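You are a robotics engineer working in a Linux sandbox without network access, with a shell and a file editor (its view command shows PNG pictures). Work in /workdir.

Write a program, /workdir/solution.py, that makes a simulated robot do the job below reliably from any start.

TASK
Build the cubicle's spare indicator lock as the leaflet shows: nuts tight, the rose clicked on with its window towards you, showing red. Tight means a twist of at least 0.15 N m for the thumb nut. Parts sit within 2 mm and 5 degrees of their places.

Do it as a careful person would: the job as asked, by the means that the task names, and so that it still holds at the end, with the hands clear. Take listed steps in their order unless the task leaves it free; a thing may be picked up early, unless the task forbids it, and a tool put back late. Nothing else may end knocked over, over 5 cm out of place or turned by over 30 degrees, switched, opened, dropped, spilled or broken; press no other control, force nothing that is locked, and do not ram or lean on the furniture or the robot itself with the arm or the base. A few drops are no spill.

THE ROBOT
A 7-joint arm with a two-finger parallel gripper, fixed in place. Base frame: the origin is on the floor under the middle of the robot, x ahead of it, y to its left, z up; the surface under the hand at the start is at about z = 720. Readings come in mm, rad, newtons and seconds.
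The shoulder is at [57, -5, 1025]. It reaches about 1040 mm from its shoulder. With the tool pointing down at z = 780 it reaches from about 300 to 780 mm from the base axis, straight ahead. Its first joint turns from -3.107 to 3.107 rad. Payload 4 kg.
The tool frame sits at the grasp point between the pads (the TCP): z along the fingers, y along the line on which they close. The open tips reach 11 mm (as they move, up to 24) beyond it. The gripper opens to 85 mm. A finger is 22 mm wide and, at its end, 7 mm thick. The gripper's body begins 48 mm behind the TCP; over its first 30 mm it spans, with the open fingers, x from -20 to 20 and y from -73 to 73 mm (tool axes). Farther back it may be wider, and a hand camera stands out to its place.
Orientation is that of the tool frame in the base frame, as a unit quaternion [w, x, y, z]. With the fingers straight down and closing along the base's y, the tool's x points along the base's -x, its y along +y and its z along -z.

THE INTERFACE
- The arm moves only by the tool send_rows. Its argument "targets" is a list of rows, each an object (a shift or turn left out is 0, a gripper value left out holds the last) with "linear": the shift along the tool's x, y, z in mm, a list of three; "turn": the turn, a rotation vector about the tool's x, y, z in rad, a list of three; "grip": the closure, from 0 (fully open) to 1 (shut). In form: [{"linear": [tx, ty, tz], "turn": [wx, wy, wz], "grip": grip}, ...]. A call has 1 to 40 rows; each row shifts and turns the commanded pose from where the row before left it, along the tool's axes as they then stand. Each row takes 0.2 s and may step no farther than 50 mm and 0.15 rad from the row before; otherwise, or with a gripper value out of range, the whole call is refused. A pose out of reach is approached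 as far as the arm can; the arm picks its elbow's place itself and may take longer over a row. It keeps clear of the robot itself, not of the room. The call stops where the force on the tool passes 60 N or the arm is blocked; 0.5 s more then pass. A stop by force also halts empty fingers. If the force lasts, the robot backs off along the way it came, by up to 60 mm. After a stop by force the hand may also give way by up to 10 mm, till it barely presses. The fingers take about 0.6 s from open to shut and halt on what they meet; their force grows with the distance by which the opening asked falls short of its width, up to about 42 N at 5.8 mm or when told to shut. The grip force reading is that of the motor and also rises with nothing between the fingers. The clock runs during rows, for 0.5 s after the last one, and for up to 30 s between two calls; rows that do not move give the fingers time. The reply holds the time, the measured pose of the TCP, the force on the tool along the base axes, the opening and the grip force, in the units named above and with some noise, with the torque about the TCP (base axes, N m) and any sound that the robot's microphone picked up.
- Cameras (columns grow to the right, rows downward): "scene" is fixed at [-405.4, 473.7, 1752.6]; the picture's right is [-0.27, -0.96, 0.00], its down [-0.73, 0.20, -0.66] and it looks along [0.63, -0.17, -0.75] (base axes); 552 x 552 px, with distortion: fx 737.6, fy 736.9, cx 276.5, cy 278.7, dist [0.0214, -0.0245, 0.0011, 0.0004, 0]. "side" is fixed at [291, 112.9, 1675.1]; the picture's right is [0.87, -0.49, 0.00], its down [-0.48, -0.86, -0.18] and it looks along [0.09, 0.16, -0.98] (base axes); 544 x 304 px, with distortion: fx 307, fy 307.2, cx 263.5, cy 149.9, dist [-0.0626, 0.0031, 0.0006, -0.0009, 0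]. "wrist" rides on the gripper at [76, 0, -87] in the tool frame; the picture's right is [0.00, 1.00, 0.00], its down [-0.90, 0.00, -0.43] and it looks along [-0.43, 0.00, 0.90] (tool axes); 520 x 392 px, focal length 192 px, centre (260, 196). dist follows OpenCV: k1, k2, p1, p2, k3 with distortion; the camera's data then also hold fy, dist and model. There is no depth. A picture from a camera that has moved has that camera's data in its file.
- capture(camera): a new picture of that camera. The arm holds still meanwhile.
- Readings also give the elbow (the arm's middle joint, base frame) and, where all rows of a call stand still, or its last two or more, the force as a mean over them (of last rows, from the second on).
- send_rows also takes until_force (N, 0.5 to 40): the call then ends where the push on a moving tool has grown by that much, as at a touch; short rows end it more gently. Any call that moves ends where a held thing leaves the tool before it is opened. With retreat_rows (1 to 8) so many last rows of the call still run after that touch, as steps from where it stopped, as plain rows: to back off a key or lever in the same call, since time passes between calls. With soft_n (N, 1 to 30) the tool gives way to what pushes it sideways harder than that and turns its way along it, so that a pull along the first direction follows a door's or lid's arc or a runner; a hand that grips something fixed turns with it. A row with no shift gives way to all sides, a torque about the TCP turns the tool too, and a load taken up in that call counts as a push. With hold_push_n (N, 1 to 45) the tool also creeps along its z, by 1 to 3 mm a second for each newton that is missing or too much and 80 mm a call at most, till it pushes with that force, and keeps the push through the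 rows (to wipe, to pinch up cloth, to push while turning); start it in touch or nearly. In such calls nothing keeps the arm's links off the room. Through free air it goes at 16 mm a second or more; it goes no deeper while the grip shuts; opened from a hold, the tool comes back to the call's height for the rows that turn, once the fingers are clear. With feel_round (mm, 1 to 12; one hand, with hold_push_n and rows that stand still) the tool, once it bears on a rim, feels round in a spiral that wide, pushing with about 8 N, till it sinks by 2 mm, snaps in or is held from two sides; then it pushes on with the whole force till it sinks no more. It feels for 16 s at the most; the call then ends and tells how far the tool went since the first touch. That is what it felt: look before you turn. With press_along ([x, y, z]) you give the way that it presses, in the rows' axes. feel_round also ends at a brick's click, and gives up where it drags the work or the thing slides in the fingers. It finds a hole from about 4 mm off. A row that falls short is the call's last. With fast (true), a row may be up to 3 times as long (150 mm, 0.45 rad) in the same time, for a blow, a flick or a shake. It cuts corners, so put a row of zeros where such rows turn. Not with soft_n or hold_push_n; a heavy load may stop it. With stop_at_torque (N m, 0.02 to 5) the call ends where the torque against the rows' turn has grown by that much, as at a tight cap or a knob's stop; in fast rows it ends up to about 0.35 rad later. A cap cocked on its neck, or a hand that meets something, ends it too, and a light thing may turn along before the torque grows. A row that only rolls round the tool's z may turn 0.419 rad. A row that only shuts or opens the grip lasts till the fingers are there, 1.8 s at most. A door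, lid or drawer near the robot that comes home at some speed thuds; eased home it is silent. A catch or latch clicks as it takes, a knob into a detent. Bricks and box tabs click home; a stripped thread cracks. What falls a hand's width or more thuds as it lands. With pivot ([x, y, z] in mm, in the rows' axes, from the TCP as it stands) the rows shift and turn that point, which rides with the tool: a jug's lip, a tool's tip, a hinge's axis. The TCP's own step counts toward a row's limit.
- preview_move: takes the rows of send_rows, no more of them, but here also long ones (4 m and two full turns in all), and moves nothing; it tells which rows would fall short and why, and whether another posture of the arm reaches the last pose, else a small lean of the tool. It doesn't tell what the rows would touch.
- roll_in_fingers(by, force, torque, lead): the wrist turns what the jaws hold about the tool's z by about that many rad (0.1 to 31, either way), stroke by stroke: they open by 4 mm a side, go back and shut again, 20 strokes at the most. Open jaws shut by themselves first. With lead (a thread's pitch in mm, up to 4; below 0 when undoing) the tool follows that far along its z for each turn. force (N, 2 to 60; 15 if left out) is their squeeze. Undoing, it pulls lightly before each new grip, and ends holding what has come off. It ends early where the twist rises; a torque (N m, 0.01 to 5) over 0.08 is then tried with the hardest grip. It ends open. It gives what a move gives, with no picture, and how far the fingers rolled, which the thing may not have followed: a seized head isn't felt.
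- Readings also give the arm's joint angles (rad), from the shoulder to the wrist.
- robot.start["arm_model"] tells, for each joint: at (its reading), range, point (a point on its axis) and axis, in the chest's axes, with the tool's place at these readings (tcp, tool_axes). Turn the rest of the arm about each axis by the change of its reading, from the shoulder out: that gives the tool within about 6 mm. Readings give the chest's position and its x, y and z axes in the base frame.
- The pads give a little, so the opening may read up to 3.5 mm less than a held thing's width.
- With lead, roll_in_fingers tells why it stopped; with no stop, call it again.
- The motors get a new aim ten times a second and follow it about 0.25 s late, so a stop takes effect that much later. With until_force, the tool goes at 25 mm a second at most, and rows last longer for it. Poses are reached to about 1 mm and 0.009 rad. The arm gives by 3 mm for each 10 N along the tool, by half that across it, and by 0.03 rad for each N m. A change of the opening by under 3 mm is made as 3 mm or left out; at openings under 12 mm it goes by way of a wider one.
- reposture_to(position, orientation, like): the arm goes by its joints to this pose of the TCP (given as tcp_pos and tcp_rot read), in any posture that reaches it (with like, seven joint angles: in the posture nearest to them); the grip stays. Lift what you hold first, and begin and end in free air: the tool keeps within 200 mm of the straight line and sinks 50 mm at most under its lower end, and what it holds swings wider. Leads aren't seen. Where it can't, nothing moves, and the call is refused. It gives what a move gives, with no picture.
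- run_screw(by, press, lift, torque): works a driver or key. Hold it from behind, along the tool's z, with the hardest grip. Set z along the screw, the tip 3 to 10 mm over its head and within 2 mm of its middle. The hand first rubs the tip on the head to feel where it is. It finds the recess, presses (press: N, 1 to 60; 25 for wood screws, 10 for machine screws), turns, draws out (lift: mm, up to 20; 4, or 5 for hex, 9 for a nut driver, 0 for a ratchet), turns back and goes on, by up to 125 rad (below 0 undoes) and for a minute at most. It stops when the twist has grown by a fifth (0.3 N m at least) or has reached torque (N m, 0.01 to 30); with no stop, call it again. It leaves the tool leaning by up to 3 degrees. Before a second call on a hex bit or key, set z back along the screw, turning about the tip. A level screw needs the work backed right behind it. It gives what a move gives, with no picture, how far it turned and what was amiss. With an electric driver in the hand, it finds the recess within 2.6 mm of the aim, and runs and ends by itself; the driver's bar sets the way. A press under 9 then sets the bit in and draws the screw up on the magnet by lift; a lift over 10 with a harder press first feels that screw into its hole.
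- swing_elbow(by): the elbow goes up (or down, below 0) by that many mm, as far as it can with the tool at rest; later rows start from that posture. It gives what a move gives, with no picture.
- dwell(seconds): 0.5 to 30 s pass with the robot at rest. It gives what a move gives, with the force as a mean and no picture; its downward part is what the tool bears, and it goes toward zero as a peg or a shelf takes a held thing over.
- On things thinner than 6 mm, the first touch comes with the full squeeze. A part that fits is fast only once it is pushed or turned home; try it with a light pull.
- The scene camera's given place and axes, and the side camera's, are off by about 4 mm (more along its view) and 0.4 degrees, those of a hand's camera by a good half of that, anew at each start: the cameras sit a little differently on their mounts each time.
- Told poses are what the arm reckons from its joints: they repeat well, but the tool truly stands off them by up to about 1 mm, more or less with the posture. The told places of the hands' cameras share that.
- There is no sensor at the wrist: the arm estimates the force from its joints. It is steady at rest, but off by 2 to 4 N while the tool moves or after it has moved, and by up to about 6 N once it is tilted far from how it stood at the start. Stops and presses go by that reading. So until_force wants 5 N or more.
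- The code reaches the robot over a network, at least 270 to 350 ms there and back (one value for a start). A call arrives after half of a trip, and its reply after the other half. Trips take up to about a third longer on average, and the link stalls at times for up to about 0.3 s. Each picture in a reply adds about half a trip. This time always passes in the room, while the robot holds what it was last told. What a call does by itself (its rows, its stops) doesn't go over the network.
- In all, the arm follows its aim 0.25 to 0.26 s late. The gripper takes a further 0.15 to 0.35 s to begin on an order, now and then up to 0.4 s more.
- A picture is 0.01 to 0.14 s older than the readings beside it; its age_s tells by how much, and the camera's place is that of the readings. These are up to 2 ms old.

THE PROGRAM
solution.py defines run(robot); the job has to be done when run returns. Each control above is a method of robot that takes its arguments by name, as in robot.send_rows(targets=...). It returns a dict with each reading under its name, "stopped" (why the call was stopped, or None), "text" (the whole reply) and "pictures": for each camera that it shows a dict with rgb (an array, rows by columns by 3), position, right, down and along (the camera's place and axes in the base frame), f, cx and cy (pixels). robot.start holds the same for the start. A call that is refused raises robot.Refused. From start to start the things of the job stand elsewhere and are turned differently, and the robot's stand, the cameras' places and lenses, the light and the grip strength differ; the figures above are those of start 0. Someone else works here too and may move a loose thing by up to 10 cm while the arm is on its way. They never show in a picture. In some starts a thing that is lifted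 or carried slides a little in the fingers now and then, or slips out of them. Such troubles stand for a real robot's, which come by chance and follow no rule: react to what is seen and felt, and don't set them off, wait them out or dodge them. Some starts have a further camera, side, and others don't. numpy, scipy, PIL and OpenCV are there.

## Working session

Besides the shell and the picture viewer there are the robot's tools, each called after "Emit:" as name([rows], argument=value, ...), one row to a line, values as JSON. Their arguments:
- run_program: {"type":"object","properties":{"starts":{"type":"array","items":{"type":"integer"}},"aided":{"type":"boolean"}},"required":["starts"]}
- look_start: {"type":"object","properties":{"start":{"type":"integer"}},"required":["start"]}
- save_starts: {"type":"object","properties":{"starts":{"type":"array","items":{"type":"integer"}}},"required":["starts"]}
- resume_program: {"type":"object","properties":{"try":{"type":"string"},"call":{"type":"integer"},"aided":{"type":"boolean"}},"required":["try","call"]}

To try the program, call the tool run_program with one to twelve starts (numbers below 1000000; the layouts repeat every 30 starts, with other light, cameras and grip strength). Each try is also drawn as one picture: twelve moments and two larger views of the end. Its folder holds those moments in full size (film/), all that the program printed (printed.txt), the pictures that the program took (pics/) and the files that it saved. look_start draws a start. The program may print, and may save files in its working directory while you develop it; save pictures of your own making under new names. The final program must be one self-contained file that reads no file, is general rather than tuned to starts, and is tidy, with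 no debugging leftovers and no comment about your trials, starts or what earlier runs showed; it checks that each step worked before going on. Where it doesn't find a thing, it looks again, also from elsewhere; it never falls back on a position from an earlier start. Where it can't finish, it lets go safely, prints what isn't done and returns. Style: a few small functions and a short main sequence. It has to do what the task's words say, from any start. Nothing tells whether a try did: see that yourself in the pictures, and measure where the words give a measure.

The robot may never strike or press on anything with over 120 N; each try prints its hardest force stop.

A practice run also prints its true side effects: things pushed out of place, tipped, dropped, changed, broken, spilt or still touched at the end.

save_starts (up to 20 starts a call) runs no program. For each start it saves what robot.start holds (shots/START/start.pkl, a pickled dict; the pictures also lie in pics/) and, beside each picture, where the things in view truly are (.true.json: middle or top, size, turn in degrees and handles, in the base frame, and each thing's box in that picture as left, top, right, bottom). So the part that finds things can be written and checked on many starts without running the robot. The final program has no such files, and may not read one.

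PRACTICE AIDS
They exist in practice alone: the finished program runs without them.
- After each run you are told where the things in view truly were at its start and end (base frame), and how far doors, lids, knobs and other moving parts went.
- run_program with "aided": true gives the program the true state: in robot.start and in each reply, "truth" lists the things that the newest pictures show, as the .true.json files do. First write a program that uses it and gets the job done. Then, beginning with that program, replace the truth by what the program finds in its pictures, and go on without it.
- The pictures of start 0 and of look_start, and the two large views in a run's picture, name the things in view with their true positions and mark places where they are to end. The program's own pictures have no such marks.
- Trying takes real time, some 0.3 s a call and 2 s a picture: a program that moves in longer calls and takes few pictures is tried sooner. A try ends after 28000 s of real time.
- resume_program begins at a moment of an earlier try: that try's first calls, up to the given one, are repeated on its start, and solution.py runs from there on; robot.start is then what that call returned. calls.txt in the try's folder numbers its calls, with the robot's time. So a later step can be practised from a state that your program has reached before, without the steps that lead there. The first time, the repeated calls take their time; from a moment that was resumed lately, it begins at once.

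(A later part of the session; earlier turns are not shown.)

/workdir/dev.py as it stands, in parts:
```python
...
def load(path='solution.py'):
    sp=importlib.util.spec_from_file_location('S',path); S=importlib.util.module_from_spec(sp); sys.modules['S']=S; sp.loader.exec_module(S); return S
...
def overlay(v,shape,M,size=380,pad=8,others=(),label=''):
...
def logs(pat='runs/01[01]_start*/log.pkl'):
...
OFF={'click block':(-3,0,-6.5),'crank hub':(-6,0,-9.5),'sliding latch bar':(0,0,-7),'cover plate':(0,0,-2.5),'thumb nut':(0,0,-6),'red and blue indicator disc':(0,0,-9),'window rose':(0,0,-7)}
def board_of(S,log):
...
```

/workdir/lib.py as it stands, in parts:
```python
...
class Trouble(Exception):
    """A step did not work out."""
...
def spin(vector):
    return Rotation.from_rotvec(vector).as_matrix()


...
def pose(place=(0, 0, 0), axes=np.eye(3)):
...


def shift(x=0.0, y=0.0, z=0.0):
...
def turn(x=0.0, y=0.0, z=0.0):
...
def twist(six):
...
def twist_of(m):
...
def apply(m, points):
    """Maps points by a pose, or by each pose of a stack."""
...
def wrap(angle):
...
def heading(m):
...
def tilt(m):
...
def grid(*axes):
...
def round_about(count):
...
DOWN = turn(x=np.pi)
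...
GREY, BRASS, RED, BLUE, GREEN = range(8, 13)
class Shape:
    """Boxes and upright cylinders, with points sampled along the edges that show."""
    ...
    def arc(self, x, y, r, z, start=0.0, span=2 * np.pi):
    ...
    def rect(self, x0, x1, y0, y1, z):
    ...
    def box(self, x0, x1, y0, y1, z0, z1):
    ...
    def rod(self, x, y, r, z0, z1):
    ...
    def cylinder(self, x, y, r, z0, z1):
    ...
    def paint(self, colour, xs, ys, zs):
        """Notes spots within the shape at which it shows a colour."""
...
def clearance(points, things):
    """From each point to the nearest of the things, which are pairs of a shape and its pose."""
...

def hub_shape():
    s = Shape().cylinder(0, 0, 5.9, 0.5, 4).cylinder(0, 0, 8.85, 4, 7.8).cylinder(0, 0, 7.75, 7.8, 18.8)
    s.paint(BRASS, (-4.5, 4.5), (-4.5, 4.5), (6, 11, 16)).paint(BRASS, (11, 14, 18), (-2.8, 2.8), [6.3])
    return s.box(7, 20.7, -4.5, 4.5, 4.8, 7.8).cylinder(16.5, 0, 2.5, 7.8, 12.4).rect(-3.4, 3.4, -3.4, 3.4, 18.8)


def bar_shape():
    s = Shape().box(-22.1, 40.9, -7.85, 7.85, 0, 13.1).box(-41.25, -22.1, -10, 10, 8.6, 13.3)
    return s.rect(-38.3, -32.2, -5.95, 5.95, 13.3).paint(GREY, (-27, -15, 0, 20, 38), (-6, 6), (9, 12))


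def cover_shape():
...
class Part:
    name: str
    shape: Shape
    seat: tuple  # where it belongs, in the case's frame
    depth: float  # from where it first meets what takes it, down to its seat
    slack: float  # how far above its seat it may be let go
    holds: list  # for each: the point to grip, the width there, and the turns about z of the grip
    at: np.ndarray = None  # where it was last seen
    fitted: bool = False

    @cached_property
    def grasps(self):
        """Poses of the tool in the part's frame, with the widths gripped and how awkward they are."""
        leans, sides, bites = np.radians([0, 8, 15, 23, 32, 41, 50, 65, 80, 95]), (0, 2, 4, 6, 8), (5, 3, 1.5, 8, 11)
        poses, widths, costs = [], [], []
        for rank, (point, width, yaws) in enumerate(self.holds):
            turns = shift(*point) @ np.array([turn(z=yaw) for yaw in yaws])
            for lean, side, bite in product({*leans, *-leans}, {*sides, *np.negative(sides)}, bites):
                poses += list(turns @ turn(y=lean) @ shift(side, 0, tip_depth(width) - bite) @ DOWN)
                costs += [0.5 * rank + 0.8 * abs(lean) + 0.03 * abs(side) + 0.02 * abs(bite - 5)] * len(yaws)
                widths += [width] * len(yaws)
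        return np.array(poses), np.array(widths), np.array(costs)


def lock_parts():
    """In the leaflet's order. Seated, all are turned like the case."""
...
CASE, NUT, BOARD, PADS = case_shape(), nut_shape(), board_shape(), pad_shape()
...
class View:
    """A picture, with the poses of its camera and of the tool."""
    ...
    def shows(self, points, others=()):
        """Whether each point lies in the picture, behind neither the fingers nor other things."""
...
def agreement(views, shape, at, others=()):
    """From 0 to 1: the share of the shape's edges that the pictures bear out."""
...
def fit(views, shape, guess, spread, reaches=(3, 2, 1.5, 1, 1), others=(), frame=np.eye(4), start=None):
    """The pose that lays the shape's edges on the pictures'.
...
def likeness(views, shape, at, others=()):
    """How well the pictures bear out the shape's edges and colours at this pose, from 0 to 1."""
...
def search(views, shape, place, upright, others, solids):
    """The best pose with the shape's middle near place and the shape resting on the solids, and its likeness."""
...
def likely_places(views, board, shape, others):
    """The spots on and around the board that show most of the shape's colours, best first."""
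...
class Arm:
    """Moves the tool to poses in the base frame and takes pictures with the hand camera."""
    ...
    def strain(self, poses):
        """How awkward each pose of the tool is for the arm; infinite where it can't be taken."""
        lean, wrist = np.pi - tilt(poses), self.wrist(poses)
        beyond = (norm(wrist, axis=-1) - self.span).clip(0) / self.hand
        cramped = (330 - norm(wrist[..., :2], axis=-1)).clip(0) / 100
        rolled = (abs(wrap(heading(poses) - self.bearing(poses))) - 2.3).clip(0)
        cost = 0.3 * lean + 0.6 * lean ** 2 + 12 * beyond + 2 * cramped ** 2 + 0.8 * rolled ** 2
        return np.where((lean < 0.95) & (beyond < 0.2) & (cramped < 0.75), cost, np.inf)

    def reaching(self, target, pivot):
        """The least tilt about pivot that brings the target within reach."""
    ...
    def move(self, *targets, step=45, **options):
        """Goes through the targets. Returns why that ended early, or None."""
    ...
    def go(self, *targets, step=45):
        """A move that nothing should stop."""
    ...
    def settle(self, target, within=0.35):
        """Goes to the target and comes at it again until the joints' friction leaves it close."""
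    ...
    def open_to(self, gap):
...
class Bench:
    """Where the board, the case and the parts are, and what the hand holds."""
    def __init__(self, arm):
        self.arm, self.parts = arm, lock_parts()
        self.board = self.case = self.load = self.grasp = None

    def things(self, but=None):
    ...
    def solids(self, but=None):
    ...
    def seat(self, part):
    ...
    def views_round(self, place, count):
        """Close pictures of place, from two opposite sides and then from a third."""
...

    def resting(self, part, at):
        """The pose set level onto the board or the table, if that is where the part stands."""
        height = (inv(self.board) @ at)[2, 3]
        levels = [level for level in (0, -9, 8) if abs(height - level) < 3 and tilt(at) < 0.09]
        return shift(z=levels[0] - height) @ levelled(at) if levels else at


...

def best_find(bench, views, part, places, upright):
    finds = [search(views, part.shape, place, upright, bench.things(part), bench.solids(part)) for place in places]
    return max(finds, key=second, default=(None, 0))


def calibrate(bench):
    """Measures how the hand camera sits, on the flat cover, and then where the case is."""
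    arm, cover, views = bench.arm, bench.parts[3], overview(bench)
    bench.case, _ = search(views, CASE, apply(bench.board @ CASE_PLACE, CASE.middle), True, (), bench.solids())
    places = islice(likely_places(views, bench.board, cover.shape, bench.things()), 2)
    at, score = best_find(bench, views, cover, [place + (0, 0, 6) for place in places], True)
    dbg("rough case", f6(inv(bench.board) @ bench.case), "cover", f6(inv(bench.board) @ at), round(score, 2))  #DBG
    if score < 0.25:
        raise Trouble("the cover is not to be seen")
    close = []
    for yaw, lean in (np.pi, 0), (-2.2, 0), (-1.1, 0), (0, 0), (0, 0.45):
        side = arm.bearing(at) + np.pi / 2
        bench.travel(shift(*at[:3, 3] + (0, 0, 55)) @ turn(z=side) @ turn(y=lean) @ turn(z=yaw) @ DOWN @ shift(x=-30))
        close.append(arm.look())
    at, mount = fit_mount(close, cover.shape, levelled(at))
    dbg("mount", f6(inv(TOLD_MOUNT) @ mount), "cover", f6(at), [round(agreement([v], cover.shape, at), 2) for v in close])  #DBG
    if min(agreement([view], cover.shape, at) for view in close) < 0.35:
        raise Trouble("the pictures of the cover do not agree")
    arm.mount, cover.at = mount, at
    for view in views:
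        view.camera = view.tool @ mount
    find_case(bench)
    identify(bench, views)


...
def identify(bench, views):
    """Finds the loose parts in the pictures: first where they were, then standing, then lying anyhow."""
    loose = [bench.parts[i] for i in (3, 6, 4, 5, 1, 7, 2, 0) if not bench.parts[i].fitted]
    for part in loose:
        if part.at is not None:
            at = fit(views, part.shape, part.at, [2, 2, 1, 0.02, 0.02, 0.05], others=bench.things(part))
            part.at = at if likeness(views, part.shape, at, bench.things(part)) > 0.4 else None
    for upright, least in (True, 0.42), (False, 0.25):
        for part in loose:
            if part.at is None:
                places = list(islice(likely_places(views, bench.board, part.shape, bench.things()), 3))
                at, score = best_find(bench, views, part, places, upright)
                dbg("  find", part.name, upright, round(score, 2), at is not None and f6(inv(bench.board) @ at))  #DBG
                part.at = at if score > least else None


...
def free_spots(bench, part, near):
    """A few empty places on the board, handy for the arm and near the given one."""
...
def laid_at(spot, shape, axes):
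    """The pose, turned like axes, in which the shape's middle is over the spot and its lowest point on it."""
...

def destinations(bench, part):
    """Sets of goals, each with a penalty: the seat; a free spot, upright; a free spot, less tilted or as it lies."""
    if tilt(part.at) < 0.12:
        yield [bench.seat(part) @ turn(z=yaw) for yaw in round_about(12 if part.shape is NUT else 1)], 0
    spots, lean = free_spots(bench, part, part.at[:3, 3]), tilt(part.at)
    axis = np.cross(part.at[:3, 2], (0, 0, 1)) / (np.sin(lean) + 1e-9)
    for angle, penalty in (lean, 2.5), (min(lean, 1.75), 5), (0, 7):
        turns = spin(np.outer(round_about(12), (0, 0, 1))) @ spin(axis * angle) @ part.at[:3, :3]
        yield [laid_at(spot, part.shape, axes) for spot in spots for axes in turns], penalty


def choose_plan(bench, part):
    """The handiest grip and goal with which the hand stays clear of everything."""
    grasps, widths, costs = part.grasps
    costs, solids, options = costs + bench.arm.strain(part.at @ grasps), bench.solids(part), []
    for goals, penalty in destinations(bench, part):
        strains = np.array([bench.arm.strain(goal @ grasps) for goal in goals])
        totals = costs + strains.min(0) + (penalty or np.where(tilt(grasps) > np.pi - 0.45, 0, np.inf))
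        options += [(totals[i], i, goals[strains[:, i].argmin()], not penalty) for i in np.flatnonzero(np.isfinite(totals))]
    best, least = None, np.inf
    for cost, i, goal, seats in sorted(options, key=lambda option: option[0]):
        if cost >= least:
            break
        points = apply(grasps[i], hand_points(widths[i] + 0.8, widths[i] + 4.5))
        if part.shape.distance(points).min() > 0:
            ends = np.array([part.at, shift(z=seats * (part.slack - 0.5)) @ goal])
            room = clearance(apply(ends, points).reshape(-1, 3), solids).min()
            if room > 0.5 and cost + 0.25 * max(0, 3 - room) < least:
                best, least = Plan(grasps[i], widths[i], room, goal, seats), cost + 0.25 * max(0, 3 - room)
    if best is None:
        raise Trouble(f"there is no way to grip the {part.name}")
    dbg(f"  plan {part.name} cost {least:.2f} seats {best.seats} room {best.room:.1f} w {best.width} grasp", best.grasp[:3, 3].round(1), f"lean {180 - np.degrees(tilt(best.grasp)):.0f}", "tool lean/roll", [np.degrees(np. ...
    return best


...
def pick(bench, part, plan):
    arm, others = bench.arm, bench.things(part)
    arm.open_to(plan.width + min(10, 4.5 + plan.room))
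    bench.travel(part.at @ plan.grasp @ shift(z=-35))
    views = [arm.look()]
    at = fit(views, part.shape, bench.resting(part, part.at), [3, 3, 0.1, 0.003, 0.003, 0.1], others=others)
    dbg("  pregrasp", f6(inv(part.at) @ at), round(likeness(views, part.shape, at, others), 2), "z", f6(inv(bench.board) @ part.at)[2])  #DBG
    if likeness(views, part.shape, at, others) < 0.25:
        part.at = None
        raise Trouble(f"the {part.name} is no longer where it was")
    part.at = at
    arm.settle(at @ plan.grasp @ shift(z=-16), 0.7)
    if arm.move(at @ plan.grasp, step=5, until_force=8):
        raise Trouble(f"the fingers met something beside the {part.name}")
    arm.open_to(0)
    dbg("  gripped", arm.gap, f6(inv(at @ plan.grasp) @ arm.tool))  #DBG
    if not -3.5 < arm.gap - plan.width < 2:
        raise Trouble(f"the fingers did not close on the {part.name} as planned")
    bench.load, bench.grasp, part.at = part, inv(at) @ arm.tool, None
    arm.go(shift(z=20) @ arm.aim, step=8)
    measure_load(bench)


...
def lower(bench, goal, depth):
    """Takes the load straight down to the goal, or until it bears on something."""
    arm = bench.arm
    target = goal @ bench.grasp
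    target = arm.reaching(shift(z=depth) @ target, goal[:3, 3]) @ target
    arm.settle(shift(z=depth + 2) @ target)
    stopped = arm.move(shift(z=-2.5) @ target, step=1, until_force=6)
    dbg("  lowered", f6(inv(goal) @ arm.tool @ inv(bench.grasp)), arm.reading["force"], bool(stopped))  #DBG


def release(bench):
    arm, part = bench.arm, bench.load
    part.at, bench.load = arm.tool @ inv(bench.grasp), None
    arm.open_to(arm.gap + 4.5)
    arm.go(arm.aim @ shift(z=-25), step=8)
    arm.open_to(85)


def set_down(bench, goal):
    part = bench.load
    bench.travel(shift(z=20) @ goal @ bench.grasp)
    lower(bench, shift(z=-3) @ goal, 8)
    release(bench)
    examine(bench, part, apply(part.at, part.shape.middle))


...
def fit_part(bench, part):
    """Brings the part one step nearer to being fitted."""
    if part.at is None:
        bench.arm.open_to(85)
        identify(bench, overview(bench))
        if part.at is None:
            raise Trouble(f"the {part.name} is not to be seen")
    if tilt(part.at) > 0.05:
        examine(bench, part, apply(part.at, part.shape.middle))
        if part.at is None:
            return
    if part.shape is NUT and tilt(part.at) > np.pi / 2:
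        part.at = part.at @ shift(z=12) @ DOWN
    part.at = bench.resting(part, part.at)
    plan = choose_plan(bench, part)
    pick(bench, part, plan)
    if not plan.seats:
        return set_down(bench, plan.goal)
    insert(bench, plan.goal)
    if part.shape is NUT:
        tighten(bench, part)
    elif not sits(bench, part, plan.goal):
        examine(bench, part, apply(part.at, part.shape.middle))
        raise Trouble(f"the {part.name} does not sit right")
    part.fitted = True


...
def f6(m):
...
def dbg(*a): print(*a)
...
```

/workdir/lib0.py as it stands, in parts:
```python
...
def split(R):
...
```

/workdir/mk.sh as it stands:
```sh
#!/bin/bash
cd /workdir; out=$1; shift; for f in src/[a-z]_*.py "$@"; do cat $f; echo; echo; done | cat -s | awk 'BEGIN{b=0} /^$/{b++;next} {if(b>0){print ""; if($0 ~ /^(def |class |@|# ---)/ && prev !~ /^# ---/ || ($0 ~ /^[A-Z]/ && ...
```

View /workdir/v/o.png

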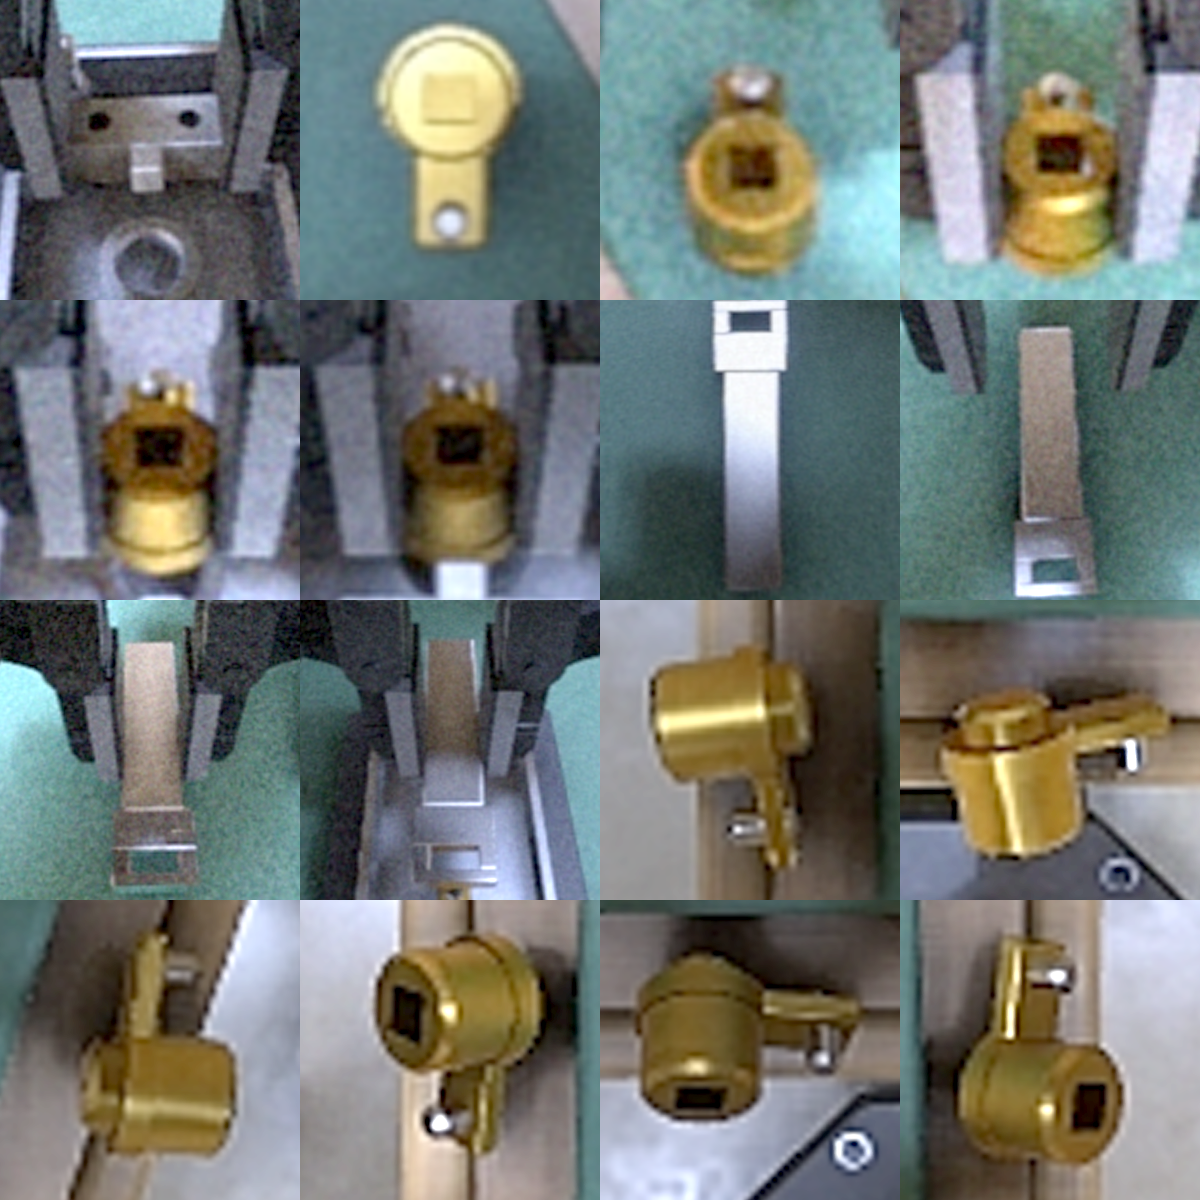

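```bash
cd /workdir && cat > t16.py <<'EOF'
from dev import *
import sys
S=load('lib.py'); np.set_printoptions(precision=2,suppress=True,linewidth=200); inv=S.inv; norm=S.norm
M=pickle.load(open('mounts.pkl','rb')); which=sys.argv[1]
def hub(p):
    s=S.Shape().cylinder(0,0,p['r0'],p['z0'],p['z1']).cylinder(0,0,p['r1'],p['z1'],p['z2']).rod(0,0,p['r2'],p['z2'],p['z3']).arc(0,0,p['r2'],p['z2']).rod(0,0,p['r3']-.3,p['z3'],p['z4']-.1).arc(0,0,p['r3'],p['z4'])
    return s.box(8,p['x1'],-p['w'],p['w'],p['za'],p['zb']).cylinder(p['xp'],0,p['rp'],p['zb'],p['zp']).rect(-p['q'],p['q'],-p['q'],p['q'],18.8)
def bar(p):
    s=S.Shape().box(p['x0'],p['x1'],-p['w'],p['w'],p['z0'],p['z1']).box(p['x2'],p['x0'],-p['w2'],p['w2'],p['z2'],p['z3'])
    return s.rect(p['s0'],p['s1'],-p['sw'],p['sw'],p['z3'])
P={'hub':dict(r0=5.9,z0=.5,z1=4,r1=8.85,z2=7.8,r2=7.75,z3=17.8,r3=7.3,z4=18.5,x1=20.7,w=4.5,za=4.8,zb=7.8,xp=16.5,rp=2.5,zp=12.4,q=3.4),
   'bar':dict(x0=-22.1,x1=40.9,w=7.85,z0=0,z1=13.1,x2=-41.25,w2=10,z2=8.6,z3=13.3,s0=-38.3,s1=-32.2,sw=5.95)}[which]
mk={'hub':hub,'bar':bar}[which]; name={'hub':'crank hub','bar':'sliding latch bar'}[which]; sets=[]; old=S.hub_shape() if which=='hub' else S.bar_shape()
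for s,log in logs():
    t=[t for t in log[0]['truth'] if t['name']==name][0]; B=board_of(S,log)
    if t['tilt']:
        vs=[S.View(r['pic'],M[s]) for r in log if r['tag']=='odd '+name]; a,l=S.search(vs,old,np.array(t['centre'],float),False,(),[(S.BOARD,B)]); sets.append([vs,a,None]); print(s,round(l,2),np.degrees(S.tilt(a)).round(),t['tilt'])
    else:
        at=S.pose(t['centre'])@S.turn(z=np.radians(t['yaw']))@S.shift(*OFF[name]); views=[S.View(r['pic'],M[s]) for r in log if r['tag'] in('sv','cal','case')]
        vs=sorted((v for v in views if v.shows(at[None,:3,3]).all()),key=lambda v:norm(v.camera[:3,3]-at[:3,3]))[:4]
        cv=[S.View(r['pic'],M[s]) for r in log if r['tag']=='cal']; c=S.fit(cv,S.cover_shape(),B@S.shift(0,-75,8),S.LEVEL)
        sets.append([vs,S.fit(vs,old,at,S.LEVEL),c[2,3]-8])
log=pickle.load(open('runs/009_start23/log.pkl','rb'))
for tags in (which,),(which+'_done',):
    rs=[r for r in log if r['tag'] in tags]; t=[t for t in rs[0]['truth'] if t['name']==name][0]; vs=[S.View(r['pic'],r['mount'],r['reading']['finger_gap']) for r in rs]
    if len(vs)>1: sets.append([vs,S.fit(vs,old,S.pose(t['centre'])@S.turn(z=np.radians(t['yaw']))@S.shift(*OFF[name]),S.LEVEL),728.2])
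def score(sh,refit=False):
    tot=0
    for st in sets:
        if refit: st[1]=S.fit(st[0],sh,st[1],S.LOOSE if st[2] is None else S.LEVEL,(1.5,1,1))
        tot+=S.agreement(st[0],sh,st[1])
    return tot/len(sets)
print('old',score(old,True),'new',score(mk(P),True))
for it in range(4):
    for k in P:
        xs=P[k]+np.array([-.6,-.3,0,.3,.6]); ys=[score(mk({**P,k:x})) for x in xs]; c=np.polyfit(xs,ys,2)
        P[k]=round(float(np.clip(-c[1]/2/c[0],xs[0],xs[-1]) if c[0]<0 else xs[np.argmax(ys)]),2)
    print(round(score(mk(P),True),3),P,'z',np.array([st[1][2,3]-st[2] for st in sets if st[2]]))
cv2.imwrite(f'v/{which}.png',grid([overlay(v,mk(P),st[1],size=200) for st in sets[::2] for v in st[0][:3]],6))
EOF
export OMP_NUM_THREADS=1 OPENBLAS_NUM_THREADS=1; (python t16.py hub > v/a.txt 2>&1 & python t16.py bar > v/b.txt 2>&1; wait); cat v/a.txt v/b.txt
```

```text
3 0.45 97.0 98
6 0.51 99.0 97
11 0.35 96.0 96
20 0.48 45.0 47
24 0.51 44.0 47
26 0.42 101.0 100
old 0.36701103761709 new 0.3807432747437895
0.397 {'r0': 5.7, 'z0': 0.49, 'z1': 4.11, 'r1': 8.86, 'z2': 7.23, 'r2': 7.85, 'z3': 17.72, 'r3': 7.26, 'z4': 18.54, 'x1': 20.49, 'w': 4.49, 'za': 4.89, 'zb': 7.77, 'xp': 16.44, 'rp': 2.1, 'zp': 12.5, 'q': 3.05} z [ 2.54 -0.14  0.46 -0.04  0.53 -0.77  0.15  1.89 -1.22]
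0.401 {'r0': 5.67, 'z0': 0.48, 'z1': 4.16, 'r1': 8.92, 'z2': 7.54, 'r2': 7.87, 'z3': 17.73, 'r3': 7.2, 'z4': 18.54, 'x1': 20.43, 'w': 4.48, 'za': 4.95, 'zb': 7.72, 'xp': 16.35, 'rp': 1.89, 'zp': 12.56, 'q': 3.05} z [ 2.7   0.04  0.49  0.08  0.78 -0.59  0.32  2.45 -1.04]
0.404 {'r0': 5.64, 'z0': 0.49, 'z1': 4.2, 'r1': 8.95, 'z2': 7.61, 'r2': 7.88, 'z3': 17.64, 'r3': 7.17, 'z4': 18.54, 'x1': 20.38, 'w': 4.46, 'za': 4.99, 'zb': 7.7, 'xp': 16.31, 'rp': 1.67, 'zp': 12.6, 'q': 3.04} z [ 2.79  0.18  0.53  0.18  1.03 -0.52  0.48  2.79 -0.81]
0.405 {'r0': 5.63, 'z0': 0.5, 'z1': 4.23, 'r1': 8.98, 'z2': 7.62, 'r2': 7.89, 'z3': 17.71, 'r3': 7.16, 'z4': 18.55, 'x1': 20.32, 'w': 4.43, 'za': 5.01, 'zb': 7.71, 'xp': 16.38, 'rp': 1.47, 'zp': 12.64, 'q': 3.04} z [ 2.88  0.27  0.55  0.24  1.2  -0.47  0.61  3.01 -0.63]
old 0.478619531278944 new 0.4834232092621352
0.495 {'x0': -22.14, 'x1': 40.88, 'w': 7.76, 'z0': 0.02, 'z1': 12.96, 'x2': -41.15, 'w2': 9.96, 'z2': 9.06, 'z3': 13.25, 's0': -38.32, 's1': -32.26, 'sw': 5.87} z [ 0.26 -0.11  0.   -0.63  0.44  0.13 -1.51 -0.81 -0.31 -1.93 -0.45 -0.52  0.19  0.12  0.5 ]
0.501 {'x0': -22.16, 'x1': 40.87, 'w': 7.74, 'z0': -0.01, 'z1': 12.91, 'x2': -41.11, 'w2': 9.94, 'z2': 9.66, 'z3': 13.22, 's0': -38.31, 's1': -32.26, 'sw': 5.84} z [ 0.33 -0.06  0.04 -0.55  0.65  0.18 -1.46 -0.71 -0.31 -1.93 -0.42 -0.42  0.23  0.1   0.51]
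0.505 {'x0': -22.15, 'x1': 40.86, 'w': 7.73, 'z0': -0.07, 'z1': 12.86, 'x2': -41.09, 'w2': 9.93, 'z2': 10.26, 'z3': 13.21, 's0': -38.29, 's1': -32.26, 'sw': 5.83} z [ 0.4  -0.01  0.06 -0.49  0.82  0.2  -1.38 -0.61 -0.28 -1.9  -0.4  -0.35  0.3   0.15  0.51]
0.514 {'x0': -22.14, 'x1': 40.86, 'w': 7.73, 'z0': -0.13, 'z1': 12.81, 'x2': -41.07, 'w2': 9.92, 'z2': 10.86, 'z3': 13.19, 's0': -38.27, 's1': -32.26, 'sw': 5.83} z [ 0.48  0.05  0.1  -0.43  0.97  0.23 -1.29 -0.53 -0.24 -1.86 -0.36 -0.29  0.37  0.3   0.52]
```

```bash
cd /workdir && python - <<'EOF'
p='/workdir/src/c_parts.py'; s=open(p).read()
old=s[s.index("def hub_shape"):s.index("def bar_shape")]
new='''def hub_shape():
    s = Shape().cylinder(0, 0, 5.75, 0.4, 4.2).cylinder(0, 0, 8.95, 4.2, 7.6).rod(0, 0, 7.85, 7.6, 17.7)
    s.arc(0, 0, 7.85, 7.6).rod(0, 0, 6.9, 17.7, 18.45).arc(0, 0, 7.2, 18.55).rect(-3.1, 3.1, -3.1, 3.1, 18.8)
    s.paint(BRASS, (-4.5, 4.5), (-4.5, 4.5), (6, 11, 16)).paint(BRASS, (11, 14, 18), (-2.8, 2.8), [6.3])
    return s.box(8, 20.4, -4.5, 4.5, 5, 7.7).cylinder(16.4, 0, 2.1, 7.7, 12.5)


'''
s=s.replace(old,new).replace("box(-22.1, 40.9, -7.85, 7.85, 0, 13.1).box(-41.25, -22.1, -10, 10, 8.6, 13.3)","box(-22.1, 40.9, -7.8, 7.8, 0, 13).box(-41.15, -22.1, -10, 10, 9.2, 13.25)").replace("-5.95, 5.95, 13.3)","-5.9, 5.9, 13.25)")
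open(p,'w').write(s)
p='/workdir/src/g_bench.py'; s=open(p).read()
s=s.replace("(True, 0.42), (False, 0.25)","(True, 0.3), (False, 0.25)").replace("bench.things(part)) > 0.4 else","bench.things(part)) > 0.3 else")
open(p,'w').write(s)
EOF
./mk.sh lib.py tail.py; cat > t17.py <<'EOF'
from dev import *
import time,sys
S=load('lib.py'); np.set_printoptions(precision=1,suppress=True,linewidth=200); inv=S.inv; norm=S.norm
NM={'click block':'click block','crank hub':'crank hub','latch bar':'sliding latch bar','cover':'cover plate','left nut':'thumb nut','disc':'red and blue indicator disc','rose':'window rose'}
M=pickle.load(open('mounts.pkl','rb')); SH={NM[p.name]:p.shape for p in S.lock_parts() if p.name in NM}
for s,log in logs():
    if s%2!=int(sys.argv[1]): continue
    B=board_of(S,log)@S.shift(z=-.7); odd=[r for r in log if r['tag'].startswith('odd')]
    ts=[t for t in log[0]['truth'] if not('board' in t['name'] or 'leaflet' in t['name'] or not(t['tilt'] or t['foot_top_z'][0]<728))]
    for k,t in enumerate(ts):
        vs=[S.View(r['pic'],M[s]) for r in odd[3*k:3*k+3]]; sh=SH[t['name']]; p=np.array(t['centre'])+[3,-3,2]; t0=time.time()
        (a,l),(a2,l2)=(S.search(vs,sh,p,u,(),[(S.BOARD,B)]) for u in(True,False))
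        print(s,t['name'].split()[-1],f"T{t['tilt']} U{l:.2f} A{l2:.2f} T{np.degrees(S.tilt(a2)):.0f} y{np.degrees(S.wrap(S.heading(a2)-np.radians(t['yaw']))):.0f} gap {S.clearance(S.apply(a2,sh.points),[(S.BOARD,B)]).min():.1f} {time.time()-t0:.0f}s")
        pickle.dump((t['name'],a2),open(f'v/odd{s}_{k}.pkl','wb'))
    if s==1:
        board,case,ats=pickle.load(open(f'v/found{s}.pkl','rb')); views=[S.View(r['pic'],M[s]) for r in log if r['tag']=='sv']; P=S.lock_parts()
        oth=[(S.CASE,case)]+[(p.shape,a) for p,a in zip(P,ats) if p.name in('cover','disc','left nut','right nut')]; t=[t for t in log[0]['truth'] if t['name']=='click block'][0]
        for p in S.islice(S.likely_places(views,board,P[0].shape,oth),5): print('   place',p-t['centre'],S.search(views,P[0].shape,p,True,oth,[(S.BOARD,board)])[1])
EOF
export OMP_NUM_THREADS=1 OPENBLAS_NUM_THREADS=1; (python t17.py 0 > v/a.txt 2>&1 & python t17.py 1 > v/b.txt 2>&1; wait); cat v/a.txt v/b.txt
```

```text
0 disc T0 U0.61 A0.62 T5 y-1 gap 0.5 5s
2 disc T0 U0.65 A0.66 T0 y-0 gap -0.2 4s
2 rose T19 U0.31 A0.64 T19 y0 gap -0.4 7s
4 nut T42 U0.36 A0.71 T45 y-112 gap 0.9 2s
6 hub T97 U0.30 A0.50 T98 y0 gap -0.6 4s
8 nut T90 U0.31 A0.52 T92 y179 gap -1.8 2s
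12 disc T35 U0.33 A0.68 T36 y0 gap -0.5 4s
20 block T0 U0.62 A0.59 T7 y0 gap -1.3 3s
20 hub T47 U0.36 A0.50 T50 y2 gap 0.6 4s
20 nut T47 U0.43 A0.70 T130 y-52 gap 0.0 2s
24 hub T47 U0.40 A0.51 T50 y-2 gap 0.3 4s
26 hub T100 U0.24 A0.43 T99 y1 gap -1.8 4s
26 disc T34 U0.37 A0.69 T35 y-0 gap 0.1 3s
   place [ 354.3 -110.6   -1.7] 0.11488635472331368
   place [ 373.4 -100.    -1.7] 0.08506917542847992
   place [ 25.6 154.7  -1.7] 0.17425877964163125
   place [ 48.9 139.8  -1.7] 0.1658203632247054
   place [-4.2 -2.3 -1.7] 0.5064230792401488
3 block T22 U0.28 A0.62 T22 y-0 gap 0.5 4s
3 hub T98 U0.25 A0.46 T97 y-1 gap -0.9 4s
3 nut T90 U0.28 A0.59 T91 y-173 gap 1.2 2s
11 block T24 U0.30 A0.62 T24 y-0 gap 0.7 2s
11 hub T96 U0.25 A0.39 T95 y-4 gap 1.3 3s
17 block T28 U0.29 A0.56 T29 y-0 gap 0.1 3s
17 disc T34 U0.00 A0.63 T33 y-0 gap -0.6 5s
19 nut T42 U0.35 A0.63 T136 y25 gap 0.8 2s
19 nut T39 U0.42 A0.67 T42 y167 gap 1.4 2s
```

```bash
cd /workdir && python - <<'EOF'
p='/workdir/src/g_bench.py'; s=open(p).read()
old=s[s.index("def best_find"):s.index("def calibrate")]
new='''def best_find(bench, views, part, places, upright):
    """The likeliest pose of the part at one of the places, and its likeness."""
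    best = None, 0
    for place in places:
        if best[1] < 0.45:
            best = max(best, search(views, part.shape, place, upright, bench.things(part), bench.solids(part)), key=second)
    return best


'''
s=s.replace(old,new)
old=s[s.index("    for upright, least in"):]
new='''    for upright in True, False:
        for part in loose:
            if part.at is None:
                places = likely_places(views, bench.board, part.shape, bench.things())
                places = (place for place in places if all(norm(place - decoy) > 25 for decoy in part.decoys))
                at, score = best_find(bench, views, part, islice(places, 7), upright)
                dbg("  find", part.name, upright, round(score, 2), at is not None and f6(inv(bench.board) @ at))  #DBG
                part.at = at if score > 0.3 else None


def examine(bench, part):
    """Finds the part's pose from close by, or forgets where it is if it isn't there."""
    place = apply(part.at, part.shape.middle)
    views = bench.views_round(place, 3)
    standing, plain = best_find(bench, views, part, [place], True)
    lying, odd = best_find(bench, views, part, [place] * int(plain < 0.55), False)
    dbg("  examine", part.name, *[f"{s:.2f} {f6(inv(bench.board) @ at)}" for at, s in ((standing, plain), (lying, odd)) if s])  #DBG
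    if max(plain, odd) < 0.3:
        part.at, part.decoys = None, [*part.decoys[-2:], place]
        raise Trouble(f"the {part.name} is not where it was")
    part.at = standing if plain > 0.87 * odd else lying
    if part.shape is NUT and tilt(part.at) > np.pi / 2:
        part.at = part.at @ shift(z=12) @ DOWN
    part.at = bench.resting(part.at)
'''
s=s.replace(old,new).replace("def resting(self, part, at)","def resting(self, at)")
open(p,'w').write(s)
p='/workdir/src/c_parts.py'; s=open(p).read()
s=s.replace("    fitted: bool = False\n","    fitted: bool = False\n    decoys: tuple = ()  # places where a close look didn't show it\n")
open(p,'w').write(s)
p='/workdir/src/i_steps.py'; s=open(p).read()
s=s.replace("bench.resting(part, part.at), [3","part.at, [3")
s=s.replace("    release(bench)\n    examine(bench, part, apply(part.at, part.shape.middle))\n","    release(bench)\n").replace("def set_down(bench, goal):\n    part = bench.load\n","def set_down(bench, goal):\n")
old=s[s.index("    if tilt(part.at) > 0.05:"):s.index("    plan = choose_plan")]
s=s.replace(old,"    examine(bench, part)\n").replace("        examine(bench, part, apply(part.at, part.shape.middle))\n","")
open(p,'w').write(s)
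EOF
./mk.sh lib.py tail.py; cat > t18.py <<'EOF'
from dev import *
import time,sys
S=load('lib.py'); np.set_printoptions(precision=1,suppress=True,linewidth=200); inv=S.inv; norm=S.norm
NM={'click block':'click block','crank hub':'crank hub','latch bar':'sliding latch bar','cover':'cover plate','left nut':'thumb nut','right nut':'thumb nut','disc':'red and blue indicator disc','rose':'window rose'}
import json
class R: pass
out=[]; S.dbg=lambda *a: out.append(a)
for s in range(int(sys.argv[1]),30,2):
    r=R(); r.start=pickle.load(open(f'shots/{s}/start.pkl','rb')); b=S.Bench(S.Arm(r)); th={}
    for f in sorted(glob.glob(f'shots/{s}/pics/*.true.json')):
        for t in json.load(open(f))['things']: th[(t['name'],tuple(t['centre']))]=t
    th=list(th.values()); b.board=board_of(S,[dict(truth=th)]); b.case=b.board@S.CASE_PLACE
    odd=[pickle.load(open(f,'rb')) for f in glob.glob(f'v/odd{s}_*.pkl')]
    for p in b.parts:
        ts=[t for t in th if t['name']==NM[p.name]]
        if len(ts)<1+(p.name=='right nut'): print(s,'no',p.name); continue
        t=ts[p.name=='right nut']; p.at=b.resting(S.pose(t['centre'])@S.turn(z=np.radians(t['yaw']))@S.shift(*OFF[t['name']]))
        if t['tilt']:
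            p.at=min((a for n,a in odd if n==t['name']),key=lambda a:norm(a[:3,3]-t['centre']))
            if p.shape is S.NUT and S.tilt(p.at)>np.pi/2: p.at=p.at@S.shift(z=12)@S.DOWN
    for p in b.parts:
        if p.at is None: continue
        for k in range(4):
            t0=time.time(); T=np.degrees(S.tilt(p.at))
            try: pl=S.choose_plan(b,p)
            except S.Trouble as e: print(s,e); break
            if not pl.seats or k or float(out[-1][0].split('cost')[1].split()[0])>1.2 or s==5: print(s,f'T{T:.0f} {time.time()-t0:.0f}s',*out[-1])
            p.at=pl.goal
            if pl.seats: break
        p.at=b.seat(p)@S.shift(z=-6*(p.shape is S.NUT))
EOF
export OMP_NUM_THREADS=1 OPENBLAS_NUM_THREADS=1; (timeout 570 python -u t18.py 0 > v/a.txt 2>&1 & timeout 570 python -u t18.py 1 > v/b.txt 2>&1; wait); cat v/a.txt v/b.txt | sed 's/tool lean.roll//; s/plan //'
```

```text
Traceback (most recent call last):
  File "/workdir/t18.py", line 25, in <module>
    try: pl=S.choose_plan(b,p)
            ~~~~~~~~~~~~~^^^^^
  File "/workdir/lib.py", line 969, in choose_plan
    totals = costs + strains.min(0) + (penalty or np.where(tilt(grasps) > np.pi - 0.45, 0, np.inf))
                     ~~~~~~~~~~~^^^
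ValueError: zero-size array to reduction operation minimum which has no identity
Traceback (most recent call last):
  File "/workdir/t18.py", line 25, in <module>
    try: pl=S.choose_plan(b,p)
            ~~~~~~~~~~~~~^^^^^
  File "/workdir/lib.py", line 969, in choose_plan
    totals = costs + strains.min(0) + (penalty or np.where(tilt(grasps) > np.pi - 0.45, 0, np.inf))
                     ~~~~~~~~~~~^^^
ValueError: zero-size array to reduction operation minimum which has no identity
```

```bash
cd /workdir && python - <<'EOF'
p='/workdir/src/h_plan.py'; s=open(p).read()
s=s.replace("for angle, penalty in (lean, 2.5), (min(lean, 1.75), 5), (0, 7):","for angle, penalty in [(lean, 2.5), (min(lean, 1.75), 5), (0, 7)] * bool(spots):")
open(p,'w').write(s)
p='/workdir/src/i_steps.py'; s=open(p).read()
s=s.replace("""    arm, part = bench.arm, bench.load
    if part and arm.gap > 5:
        at = arm.tool @ inv(bench.grasp)
        set_down(bench, laid_at(free_spots(bench, part, at[:3, 3])[0], part.shape, at[:3, :3]))
""","""    arm = bench.arm
    if bench.load and arm.gap > 5:
        set_down(bench, bench.refuge)
""").replace("    arm.go(shift(z=20) @ arm.aim, step=8)\n    measure","    bench.refuge = at if plan.seats else plan.goal\n    arm.go(shift(z=20) @ arm.aim, step=8)\n    measure")
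open(p,'w').write(s)
p='/workdir/src/g_bench.py'; s=open(p).read()
s=s.replace("        self.board = self.case = self.load = self.grasp = None\n","        self.board = self.case = None\n        self.load = self.grasp = self.refuge = None  # the part held, the tool's pose on it, and where to put it down\n")
open(p,'w').write(s)
EOF
./mk.sh lib.py tail.py; export OMP_NUM_THREADS=1 OPENBLAS_NUM_THREADS=1; (timeout 570 python -u t18.py 0 > v/a.txt 2>&1 & timeout 570 python -u t18.py 1 > v/b.txt 2>&1; wait); cat v/a.txt v/b.txt | sed 's/tool lean.roll//; s/plan //'
```

```text
2 T19 1s   rose cost 2.71 seats False room 3.6 w 48 grasp [ 0.   0.  25.1] lean 0  [[19.0, -92.0], [0.0, -103.0]]
2 T0 1s   rose cost 0.04 seats True room 4.1 w 48 grasp [ 0.   0.  25.1] lean 0  [[0.0, -28.0], [0.0, -83.0]]
4 T45 1s   left nut cost 3.20 seats False room 3.5 w 20 grasp [-0.8  3.  28.7] lean 8  [[37.0, 35.0], [8.0, 26.0]]
4 T0 1s   left nut cost 0.04 seats True room 3.5 w 20 grasp [ 0.   0.  27.5] lean 0  [[0.0, -78.0], [0.0, -96.0]]
6 T98 1s   crank hub cost 8.57 seats False room 5.1 w 15.6 grasp [-5.9 22.1 17. ] lean 95  [[4.0, 9.0], [4.0, -12.0]]
6 T98 1s   crank hub cost 5.25 seats False room 2.2 w 15.6 grasp [-5.1 19.2 26.4] lean 50  [[48.0, -14.0], [50.0, 73.0]]
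6 T0 1s   crank hub cost 0.00 seats True room 5.0 w 15.6 grasp [ 0.   0.  34.1] lean 0  [[0.0, -30.0], [0.0, -92.0]]
8 T88 2s   left nut cost 8.70 seats False room 3.1 w 20 grasp [-5.9 22.1 10.5] lean 95  [[9.0, 16.0], [9.0, 17.0]]
8 T88 5s   left nut cost 8.30 seats False room 3.9 w 20 grasp [-5.3 19.9 10.1] lean 80  [[10.0, 16.0], [10.0, 16.0]]
8 T88 6s   left nut cost 8.30 seats False room 3.9 w 20 grasp [-5.3 19.9 10.1] lean 80  [[10.0, 16.0], [10.0, 16.0]]
8 T88 6s   left nut cost 8.30 seats False room 3.9 w 20 grasp [-5.3 19.9 10.1] lean 80  [[10.0, 16.0], [10.0, 16.0]]
12 T36 1s   disc cost 2.97 seats False room 3.7 w 34 grasp [ 0.  0. 35.] lean 0  [[36.0, 4.0], [0.0, -3.0]]
12 T0 1s   disc cost 0.04 seats True room 4.0 w 34 grasp [ 0.  0. 35.] lean 0  [[0.0, -93.0], [0.0, -87.0]]
20 T50 1s   crank hub cost 3.72 seats False room 6.0 w 15.6 grasp [ 0.  12.  34.1] lean 32  [[18.0, -1.0], [32.0, 8.0]]
20 T0 1s   crank hub cost 0.00 seats True room 5.1 w 15.6 grasp [ 0.   0.  34.1] lean 0  [[0.0, -81.0], [0.0, -92.0]]
20 T50 5s   left nut cost 4.74 seats False room 2.6 w 20 grasp [11.6  3.1 27.1] lean 50  [[25.0, -154.0], [50.0, -104.0]]
20 T0 1s   left nut cost 0.04 seats True room 3.5 w 20 grasp [ 0.   0.  27.5] lean 0  [[0.0, 62.0], [0.0, -97.0]]
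24 T50 1s   crank hub cost 3.41 seats False room 3.6 w 15.6 grasp [-4.4  7.6 35.8] lean 23  [[29.0, -17.0], [23.0, -8.0]]
24 T0 1s   crank hub cost 0.00 seats True room 5.0 w 15.6 grasp [ 0.   0.  34.1] lean 0  [[0.0, -128.0], [0.0, -92.0]]
26 T99 1s   crank hub cost 8.62 seats False room 3.4 w 15.6 grasp [-5.9 22.1 17. ] lean 95  [[8.0, 18.0], [8.0, 16.0]]
26 T99 1s   crank hub cost 5.48 seats False room 2.2 w 15.6 grasp [-5.1 19.2 26.4] lean 50  [[49.0, -166.0], [50.0, -114.0]]
26 T0 1s   crank hub cost 0.00 seats True room 5.1 w 15.6 grasp [ 0.   0.  34.1] lean 0  [[0.0, -37.0], [0.0, -78.0]]
26 T35 1s   disc cost 2.90 seats False room 3.0 w 34 grasp [ 0.  0. 33.] lean 0  [[35.0, -57.0], [0.0, -51.0]]
26 T0 1s   disc cost 0.04 seats True room 4.0 w 34 grasp [ 0.  0. 35.] lean 0  [[0.0, -126.0], [0.0, -63.0]]
3 T22 0s   click block cost 2.80 seats False room 4.0 w 30.0 grasp [ 0.   0.  31.9] lean 0  [[22.0, -131.0], [0.0, -120.0]]
3 T0 1s   click block cost 0.49 seats True room 1.0 w 30.0 grasp [ 0.   0.  28.4] lean 0  [[0.0, -120.0], [0.0, -85.0]]
3 T97 1s   crank hub cost 5.27 seats False room 0.9 w 15.6 grasp [ -5.1 -19.2  26.4] lean 50  [[47.0, 124.0], [50.0, -128.0]]
3 T0 1s   crank hub cost 0.00 seats True room 5.0 w 15.6 grasp [ 0.   0.  34.1] lean 0  [[0.0, -21.0], [0.0, 97.0]]
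3 T89 6s   left nut cost 8.31 seats False room 3.0 w 20 grasp [-18.4  -4.9   7.8] lean 80  [[9.0, -8.0], [9.0, -9.0]]
3 T89 4s   left nut cost 8.29 seats False room 4.7 w 20 grasp [-19.9  -5.3  10.1] lean 80  [[9.0, -9.0], [9.0, -9.0]]
3 T89 4s   left nut cost 8.29 seats False room 4.7 w 20 grasp [-19.9  -5.3  10.1] lean 80  [[9.0, -9.0], [9.0, -9.0]]
3 T89 4s   left nut cost 8.29 seats False room 4.7 w 20 grasp [-19.9  -5.3  10.1] lean 80  [[9.0, -9.0], [9.0, -9.0]]
5 T0 2s   click block cost 0.49 seats True room 1.0 w 30.0 grasp [ 0.   0.  28.4] lean 0  [[0.0, 110.0], [0.0, -89.0]]
5 T0 1s   crank hub cost 0.00 seats True room 5.0 w 15.6 grasp [ 0.   0.  34.1] lean 0  [[0.0, 45.0], [0.0, -87.0]]
5 T0 1s   latch bar cost 0.15 seats True room 2.8 w 15.8 grasp [-3.   0.  32.1] lean 0  [[0.0, 68.0], [0.0, 98.0]]
5 T0 2s   cover cost 0.44 seats True room 1.5 w 56 grasp [ 0.   0.  17.6] lean 0  [[0.0, -85.0], [0.0, -86.0]]
5 T0 1s   left nut cost 0.04 seats True room 3.5 w 20 grasp [ 0.   0.  27.5] lean 0  [[0.0, -108.0], [0.0, -91.0]]
5 T0 1s   right nut cost 0.04 seats True room 3.5 w 20 grasp [ 0.   0.  27.5] lean 0  [[0.0, 6.0], [0.0, -126.0]]
5 T0 1s   disc cost 0.04 seats True room 4.0 w 34 grasp [ 0.  0. 35.] lean 0  [[0.0, -35.0], [0.0, -87.0]]
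5 T0 1s   rose cost 0.04 seats True room 4.1 w 48 grasp [ 0.   0.  25.1] lean 0  [[0.0, 14.0], [0.0, -87.0]]
11 T24 0s   click block cost 2.86 seats False room 4.6 w 30.0 grasp [ 2.8  0.  30.2] lean 8  [[18.0, 19.0], [8.0, 18.0]]
11 T0 1s   click block cost 0.49 seats True room 1.0 w 30.0 grasp [ 0.   0.  28.4] lean 0  [[0.0, 18.0], [0.0, -94.0]]
11 T95 1s   crank hub cost 5.02 seats False room 1.9 w 15.6 grasp [19.3  0.  28.1] lean 41  [[54.0, -41.0], [41.0, 34.0]]
11 T0 1s   crank hub cost 0.00 seats True room 5.0 w 15.6 grasp [ 0.   0.  34.1] lean 0  [[0.0, 36.0], [0.0, -92.0]]
17 T29 0s   click block cost 3.41 seats False room 3.4 w 17.3 grasp [ 2.7 -2.6 28.9] lean 8  [[21.0, -7.0], [8.0, 14.0]]
17 T0 1s   click block cost 0.49 seats True room 1.0 w 30.0 grasp [ 0.   0.  28.4] lean 0  [[0.0, 105.0], [0.0, -85.0]]
17 T33 1s   disc cost 2.91 seats False room 4.4 w 34 grasp [ 0.  0. 35.] lean 0  [[33.0, 84.0], [0.0, 90.0]]
17 T0 1s   disc cost 0.04 seats True room 4.0 w 34 grasp [ 0.  0. 35.] lean 0  [[0.0, -0.0], [0.0, -83.0]]
19 T44 2s   left nut cost 3.34 seats False room 3.5 w 20 grasp [-3.  -0.8 28.7] lean 8  [[36.0, 40.0], [8.0, 35.0]]
19 T0 1s   left nut cost 0.04 seats True room 3.5 w 20 grasp [ 0.   0.  27.5] lean 0  [[0.0, -130.0], [0.0, -51.0]]
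19 T42 2s   right nut cost 3.13 seats False room 3.5 w 20 grasp [ 0.8  3.  28.7] lean 8  [[34.0, 55.0], [8.0, 38.0]]
19 T0 1s   right nut cost 0.04 seats True room 3.5 w 20 grasp [ 0.   0.  27.5] lean 0  [[0.0, -37.0], [0.0, -71.0]]
```

```bash
cd /workdir && python - <<'EOF'
p='/workdir/src/h_plan.py'; s=open(p).read()
old=s[s.index("def destinations"):s.index("def choose_plan")]
new='''def destinations(bench, part):
    """Sets of goals, each with a penalty: the seat, or a free spot with the part more or less righted."""
    spots, lean = free_spots(bench, part, part.at[:3, 3]), tilt(part.at)
    if lean < 0.12:
        yield [bench.seat(part) @ turn(z=yaw) for yaw in round_about(12 if part.shape is NUT else 1)], 0
    axis = np.cross(part.at[:3, 2], (0, 0, 1)) / (np.sin(lean) + 1e-9)
    for left, penalty in (0, 2.5), (0.5 * (part.shape is NUT), 3), (lean - 1.75, 5), (lean, 7):
        if spots and 0 <= left <= lean:
            turns = spin(np.outer(round_about(12), (0, 0, 1))) @ spin(axis * (lean - left)) @ part.at[:3, :3]
            goals = [laid_at(spot, part.shape, axes) for spot in spots for axes in turns]
            yield [goal for goal in goals if left < 0.9 or goal[:2, 2] @ goal[:2, 3] < 0], penalty


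'''
s=s.replace(old,new); open(p,'w').write(s)
p='/workdir/src/f_arm.py'; s=open(p).read()
s=s.replace("(beyond < 0.2)","(beyond < 0.08)"); open(p,'w').write(s)
p='/workdir/src/i_steps.py'; s=open(p).read()
old=s[s.index("    part.at = at\n    arm.settle"):s.index("    bench.refuge")]
new='''    part.at, target = at, at @ plan.grasp
    target = arm.reaching(target, apply(target, (0, 0, 18))) @ target
    arm.settle(target @ shift(z=-16), 0.7)
    if arm.move(target, step=5, until_force=8):
        raise Trouble(f"the fingers met something beside the {part.name}")
    arm.open_to(0)
    dbg("  gripped", arm.gap, f6(inv(at @ plan.grasp) @ arm.tool))  #DBG
    if not -3.5 < arm.gap - plan.width < 2:
        raise Trouble(f"the fingers did not close on the {part.name} as planned")
    along_pads = twist_of(inv(at @ plan.grasp) @ arm.tool) * (1, 0, 1, 0, 1, 0)
    bench.load, bench.grasp, part.at = part, plan.grasp @ twist(along_pads), None
'''
s=s.replace(old,new); open(p,'w').write(s)
EOF
./mk.sh lib.py tail.py; cp lib.py solution.py; export OMP_NUM_THREADS=1 OPENBLAS_NUM_THREADS=1; (timeout 570 python -u t18.py 0 > v/a.txt 2>&1 & timeout 570 python -u t18.py 1 > v/b.txt 2>&1; wait); cat v/a.txt v/b.txt | sed 's/tool lean.roll//; s/plan //' | grep -E "^(3|8|6|26|1|15|22|21) |rror|there" | grep -v "cost 0.[0-4]"
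```

```text
6 T98 1s   crank hub cost 8.57 seats False room 5.1 w 15.6 grasp [-5.9 22.1 17. ] lean 95  [[4.0, 9.0], [4.0, -12.0]]
6 T98 1s   crank hub cost 5.25 seats False room 2.2 w 15.6 grasp [-5.1 19.2 26.4] lean 50  [[48.0, -14.0], [50.0, 73.0]]
8 T88 3s   left nut cost 5.70 seats False room 2.1 w 20 grasp [-5.5 20.4 16.3] lean 80  [[10.0, -165.0], [52.0, -109.0]]
8 T29 1s   left nut cost 2.87 seats False room 3.1 w 20 grasp [ 0.  0. 29.] lean 0  [[29.0, 71.0], [0.0, 70.0]]
26 T99 1s   crank hub cost 8.62 seats False room 3.4 w 15.6 grasp [-5.9 22.1 17. ] lean 95  [[8.0, 18.0], [8.0, 16.0]]
26 T99 1s   crank hub cost 5.48 seats False room 2.2 w 15.6 grasp [-5.1 19.2 26.4] lean 50  [[49.0, -166.0], [50.0, -114.0]]
26 T35 1s   disc cost 2.90 seats False room 3.0 w 34 grasp [ 0.  0. 33.] lean 0  [[35.0, -57.0], [0.0, -51.0]]
3 T22 0s   click block cost 2.80 seats False room 4.0 w 30.0 grasp [ 0.   0.  31.9] lean 0  [[22.0, -131.0], [0.0, -120.0]]
3 T97 1s   crank hub cost 5.27 seats False room 0.9 w 15.6 grasp [ -5.1 -19.2  26.4] lean 50  [[47.0, 124.0], [50.0, -128.0]]
3 T89 2s   left nut cost 4.57 seats False room 3.3 w 20 grasp [-19.1  -5.1  17.9] lean 50  [[39.0, -7.0], [21.0, -7.0]]
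3 T29 1s   left nut cost 2.87 seats False room 3.6 w 20 grasp [ 0.  0. 29.] lean 0  [[29.0, -6.0], [0.0, -7.0]]
```

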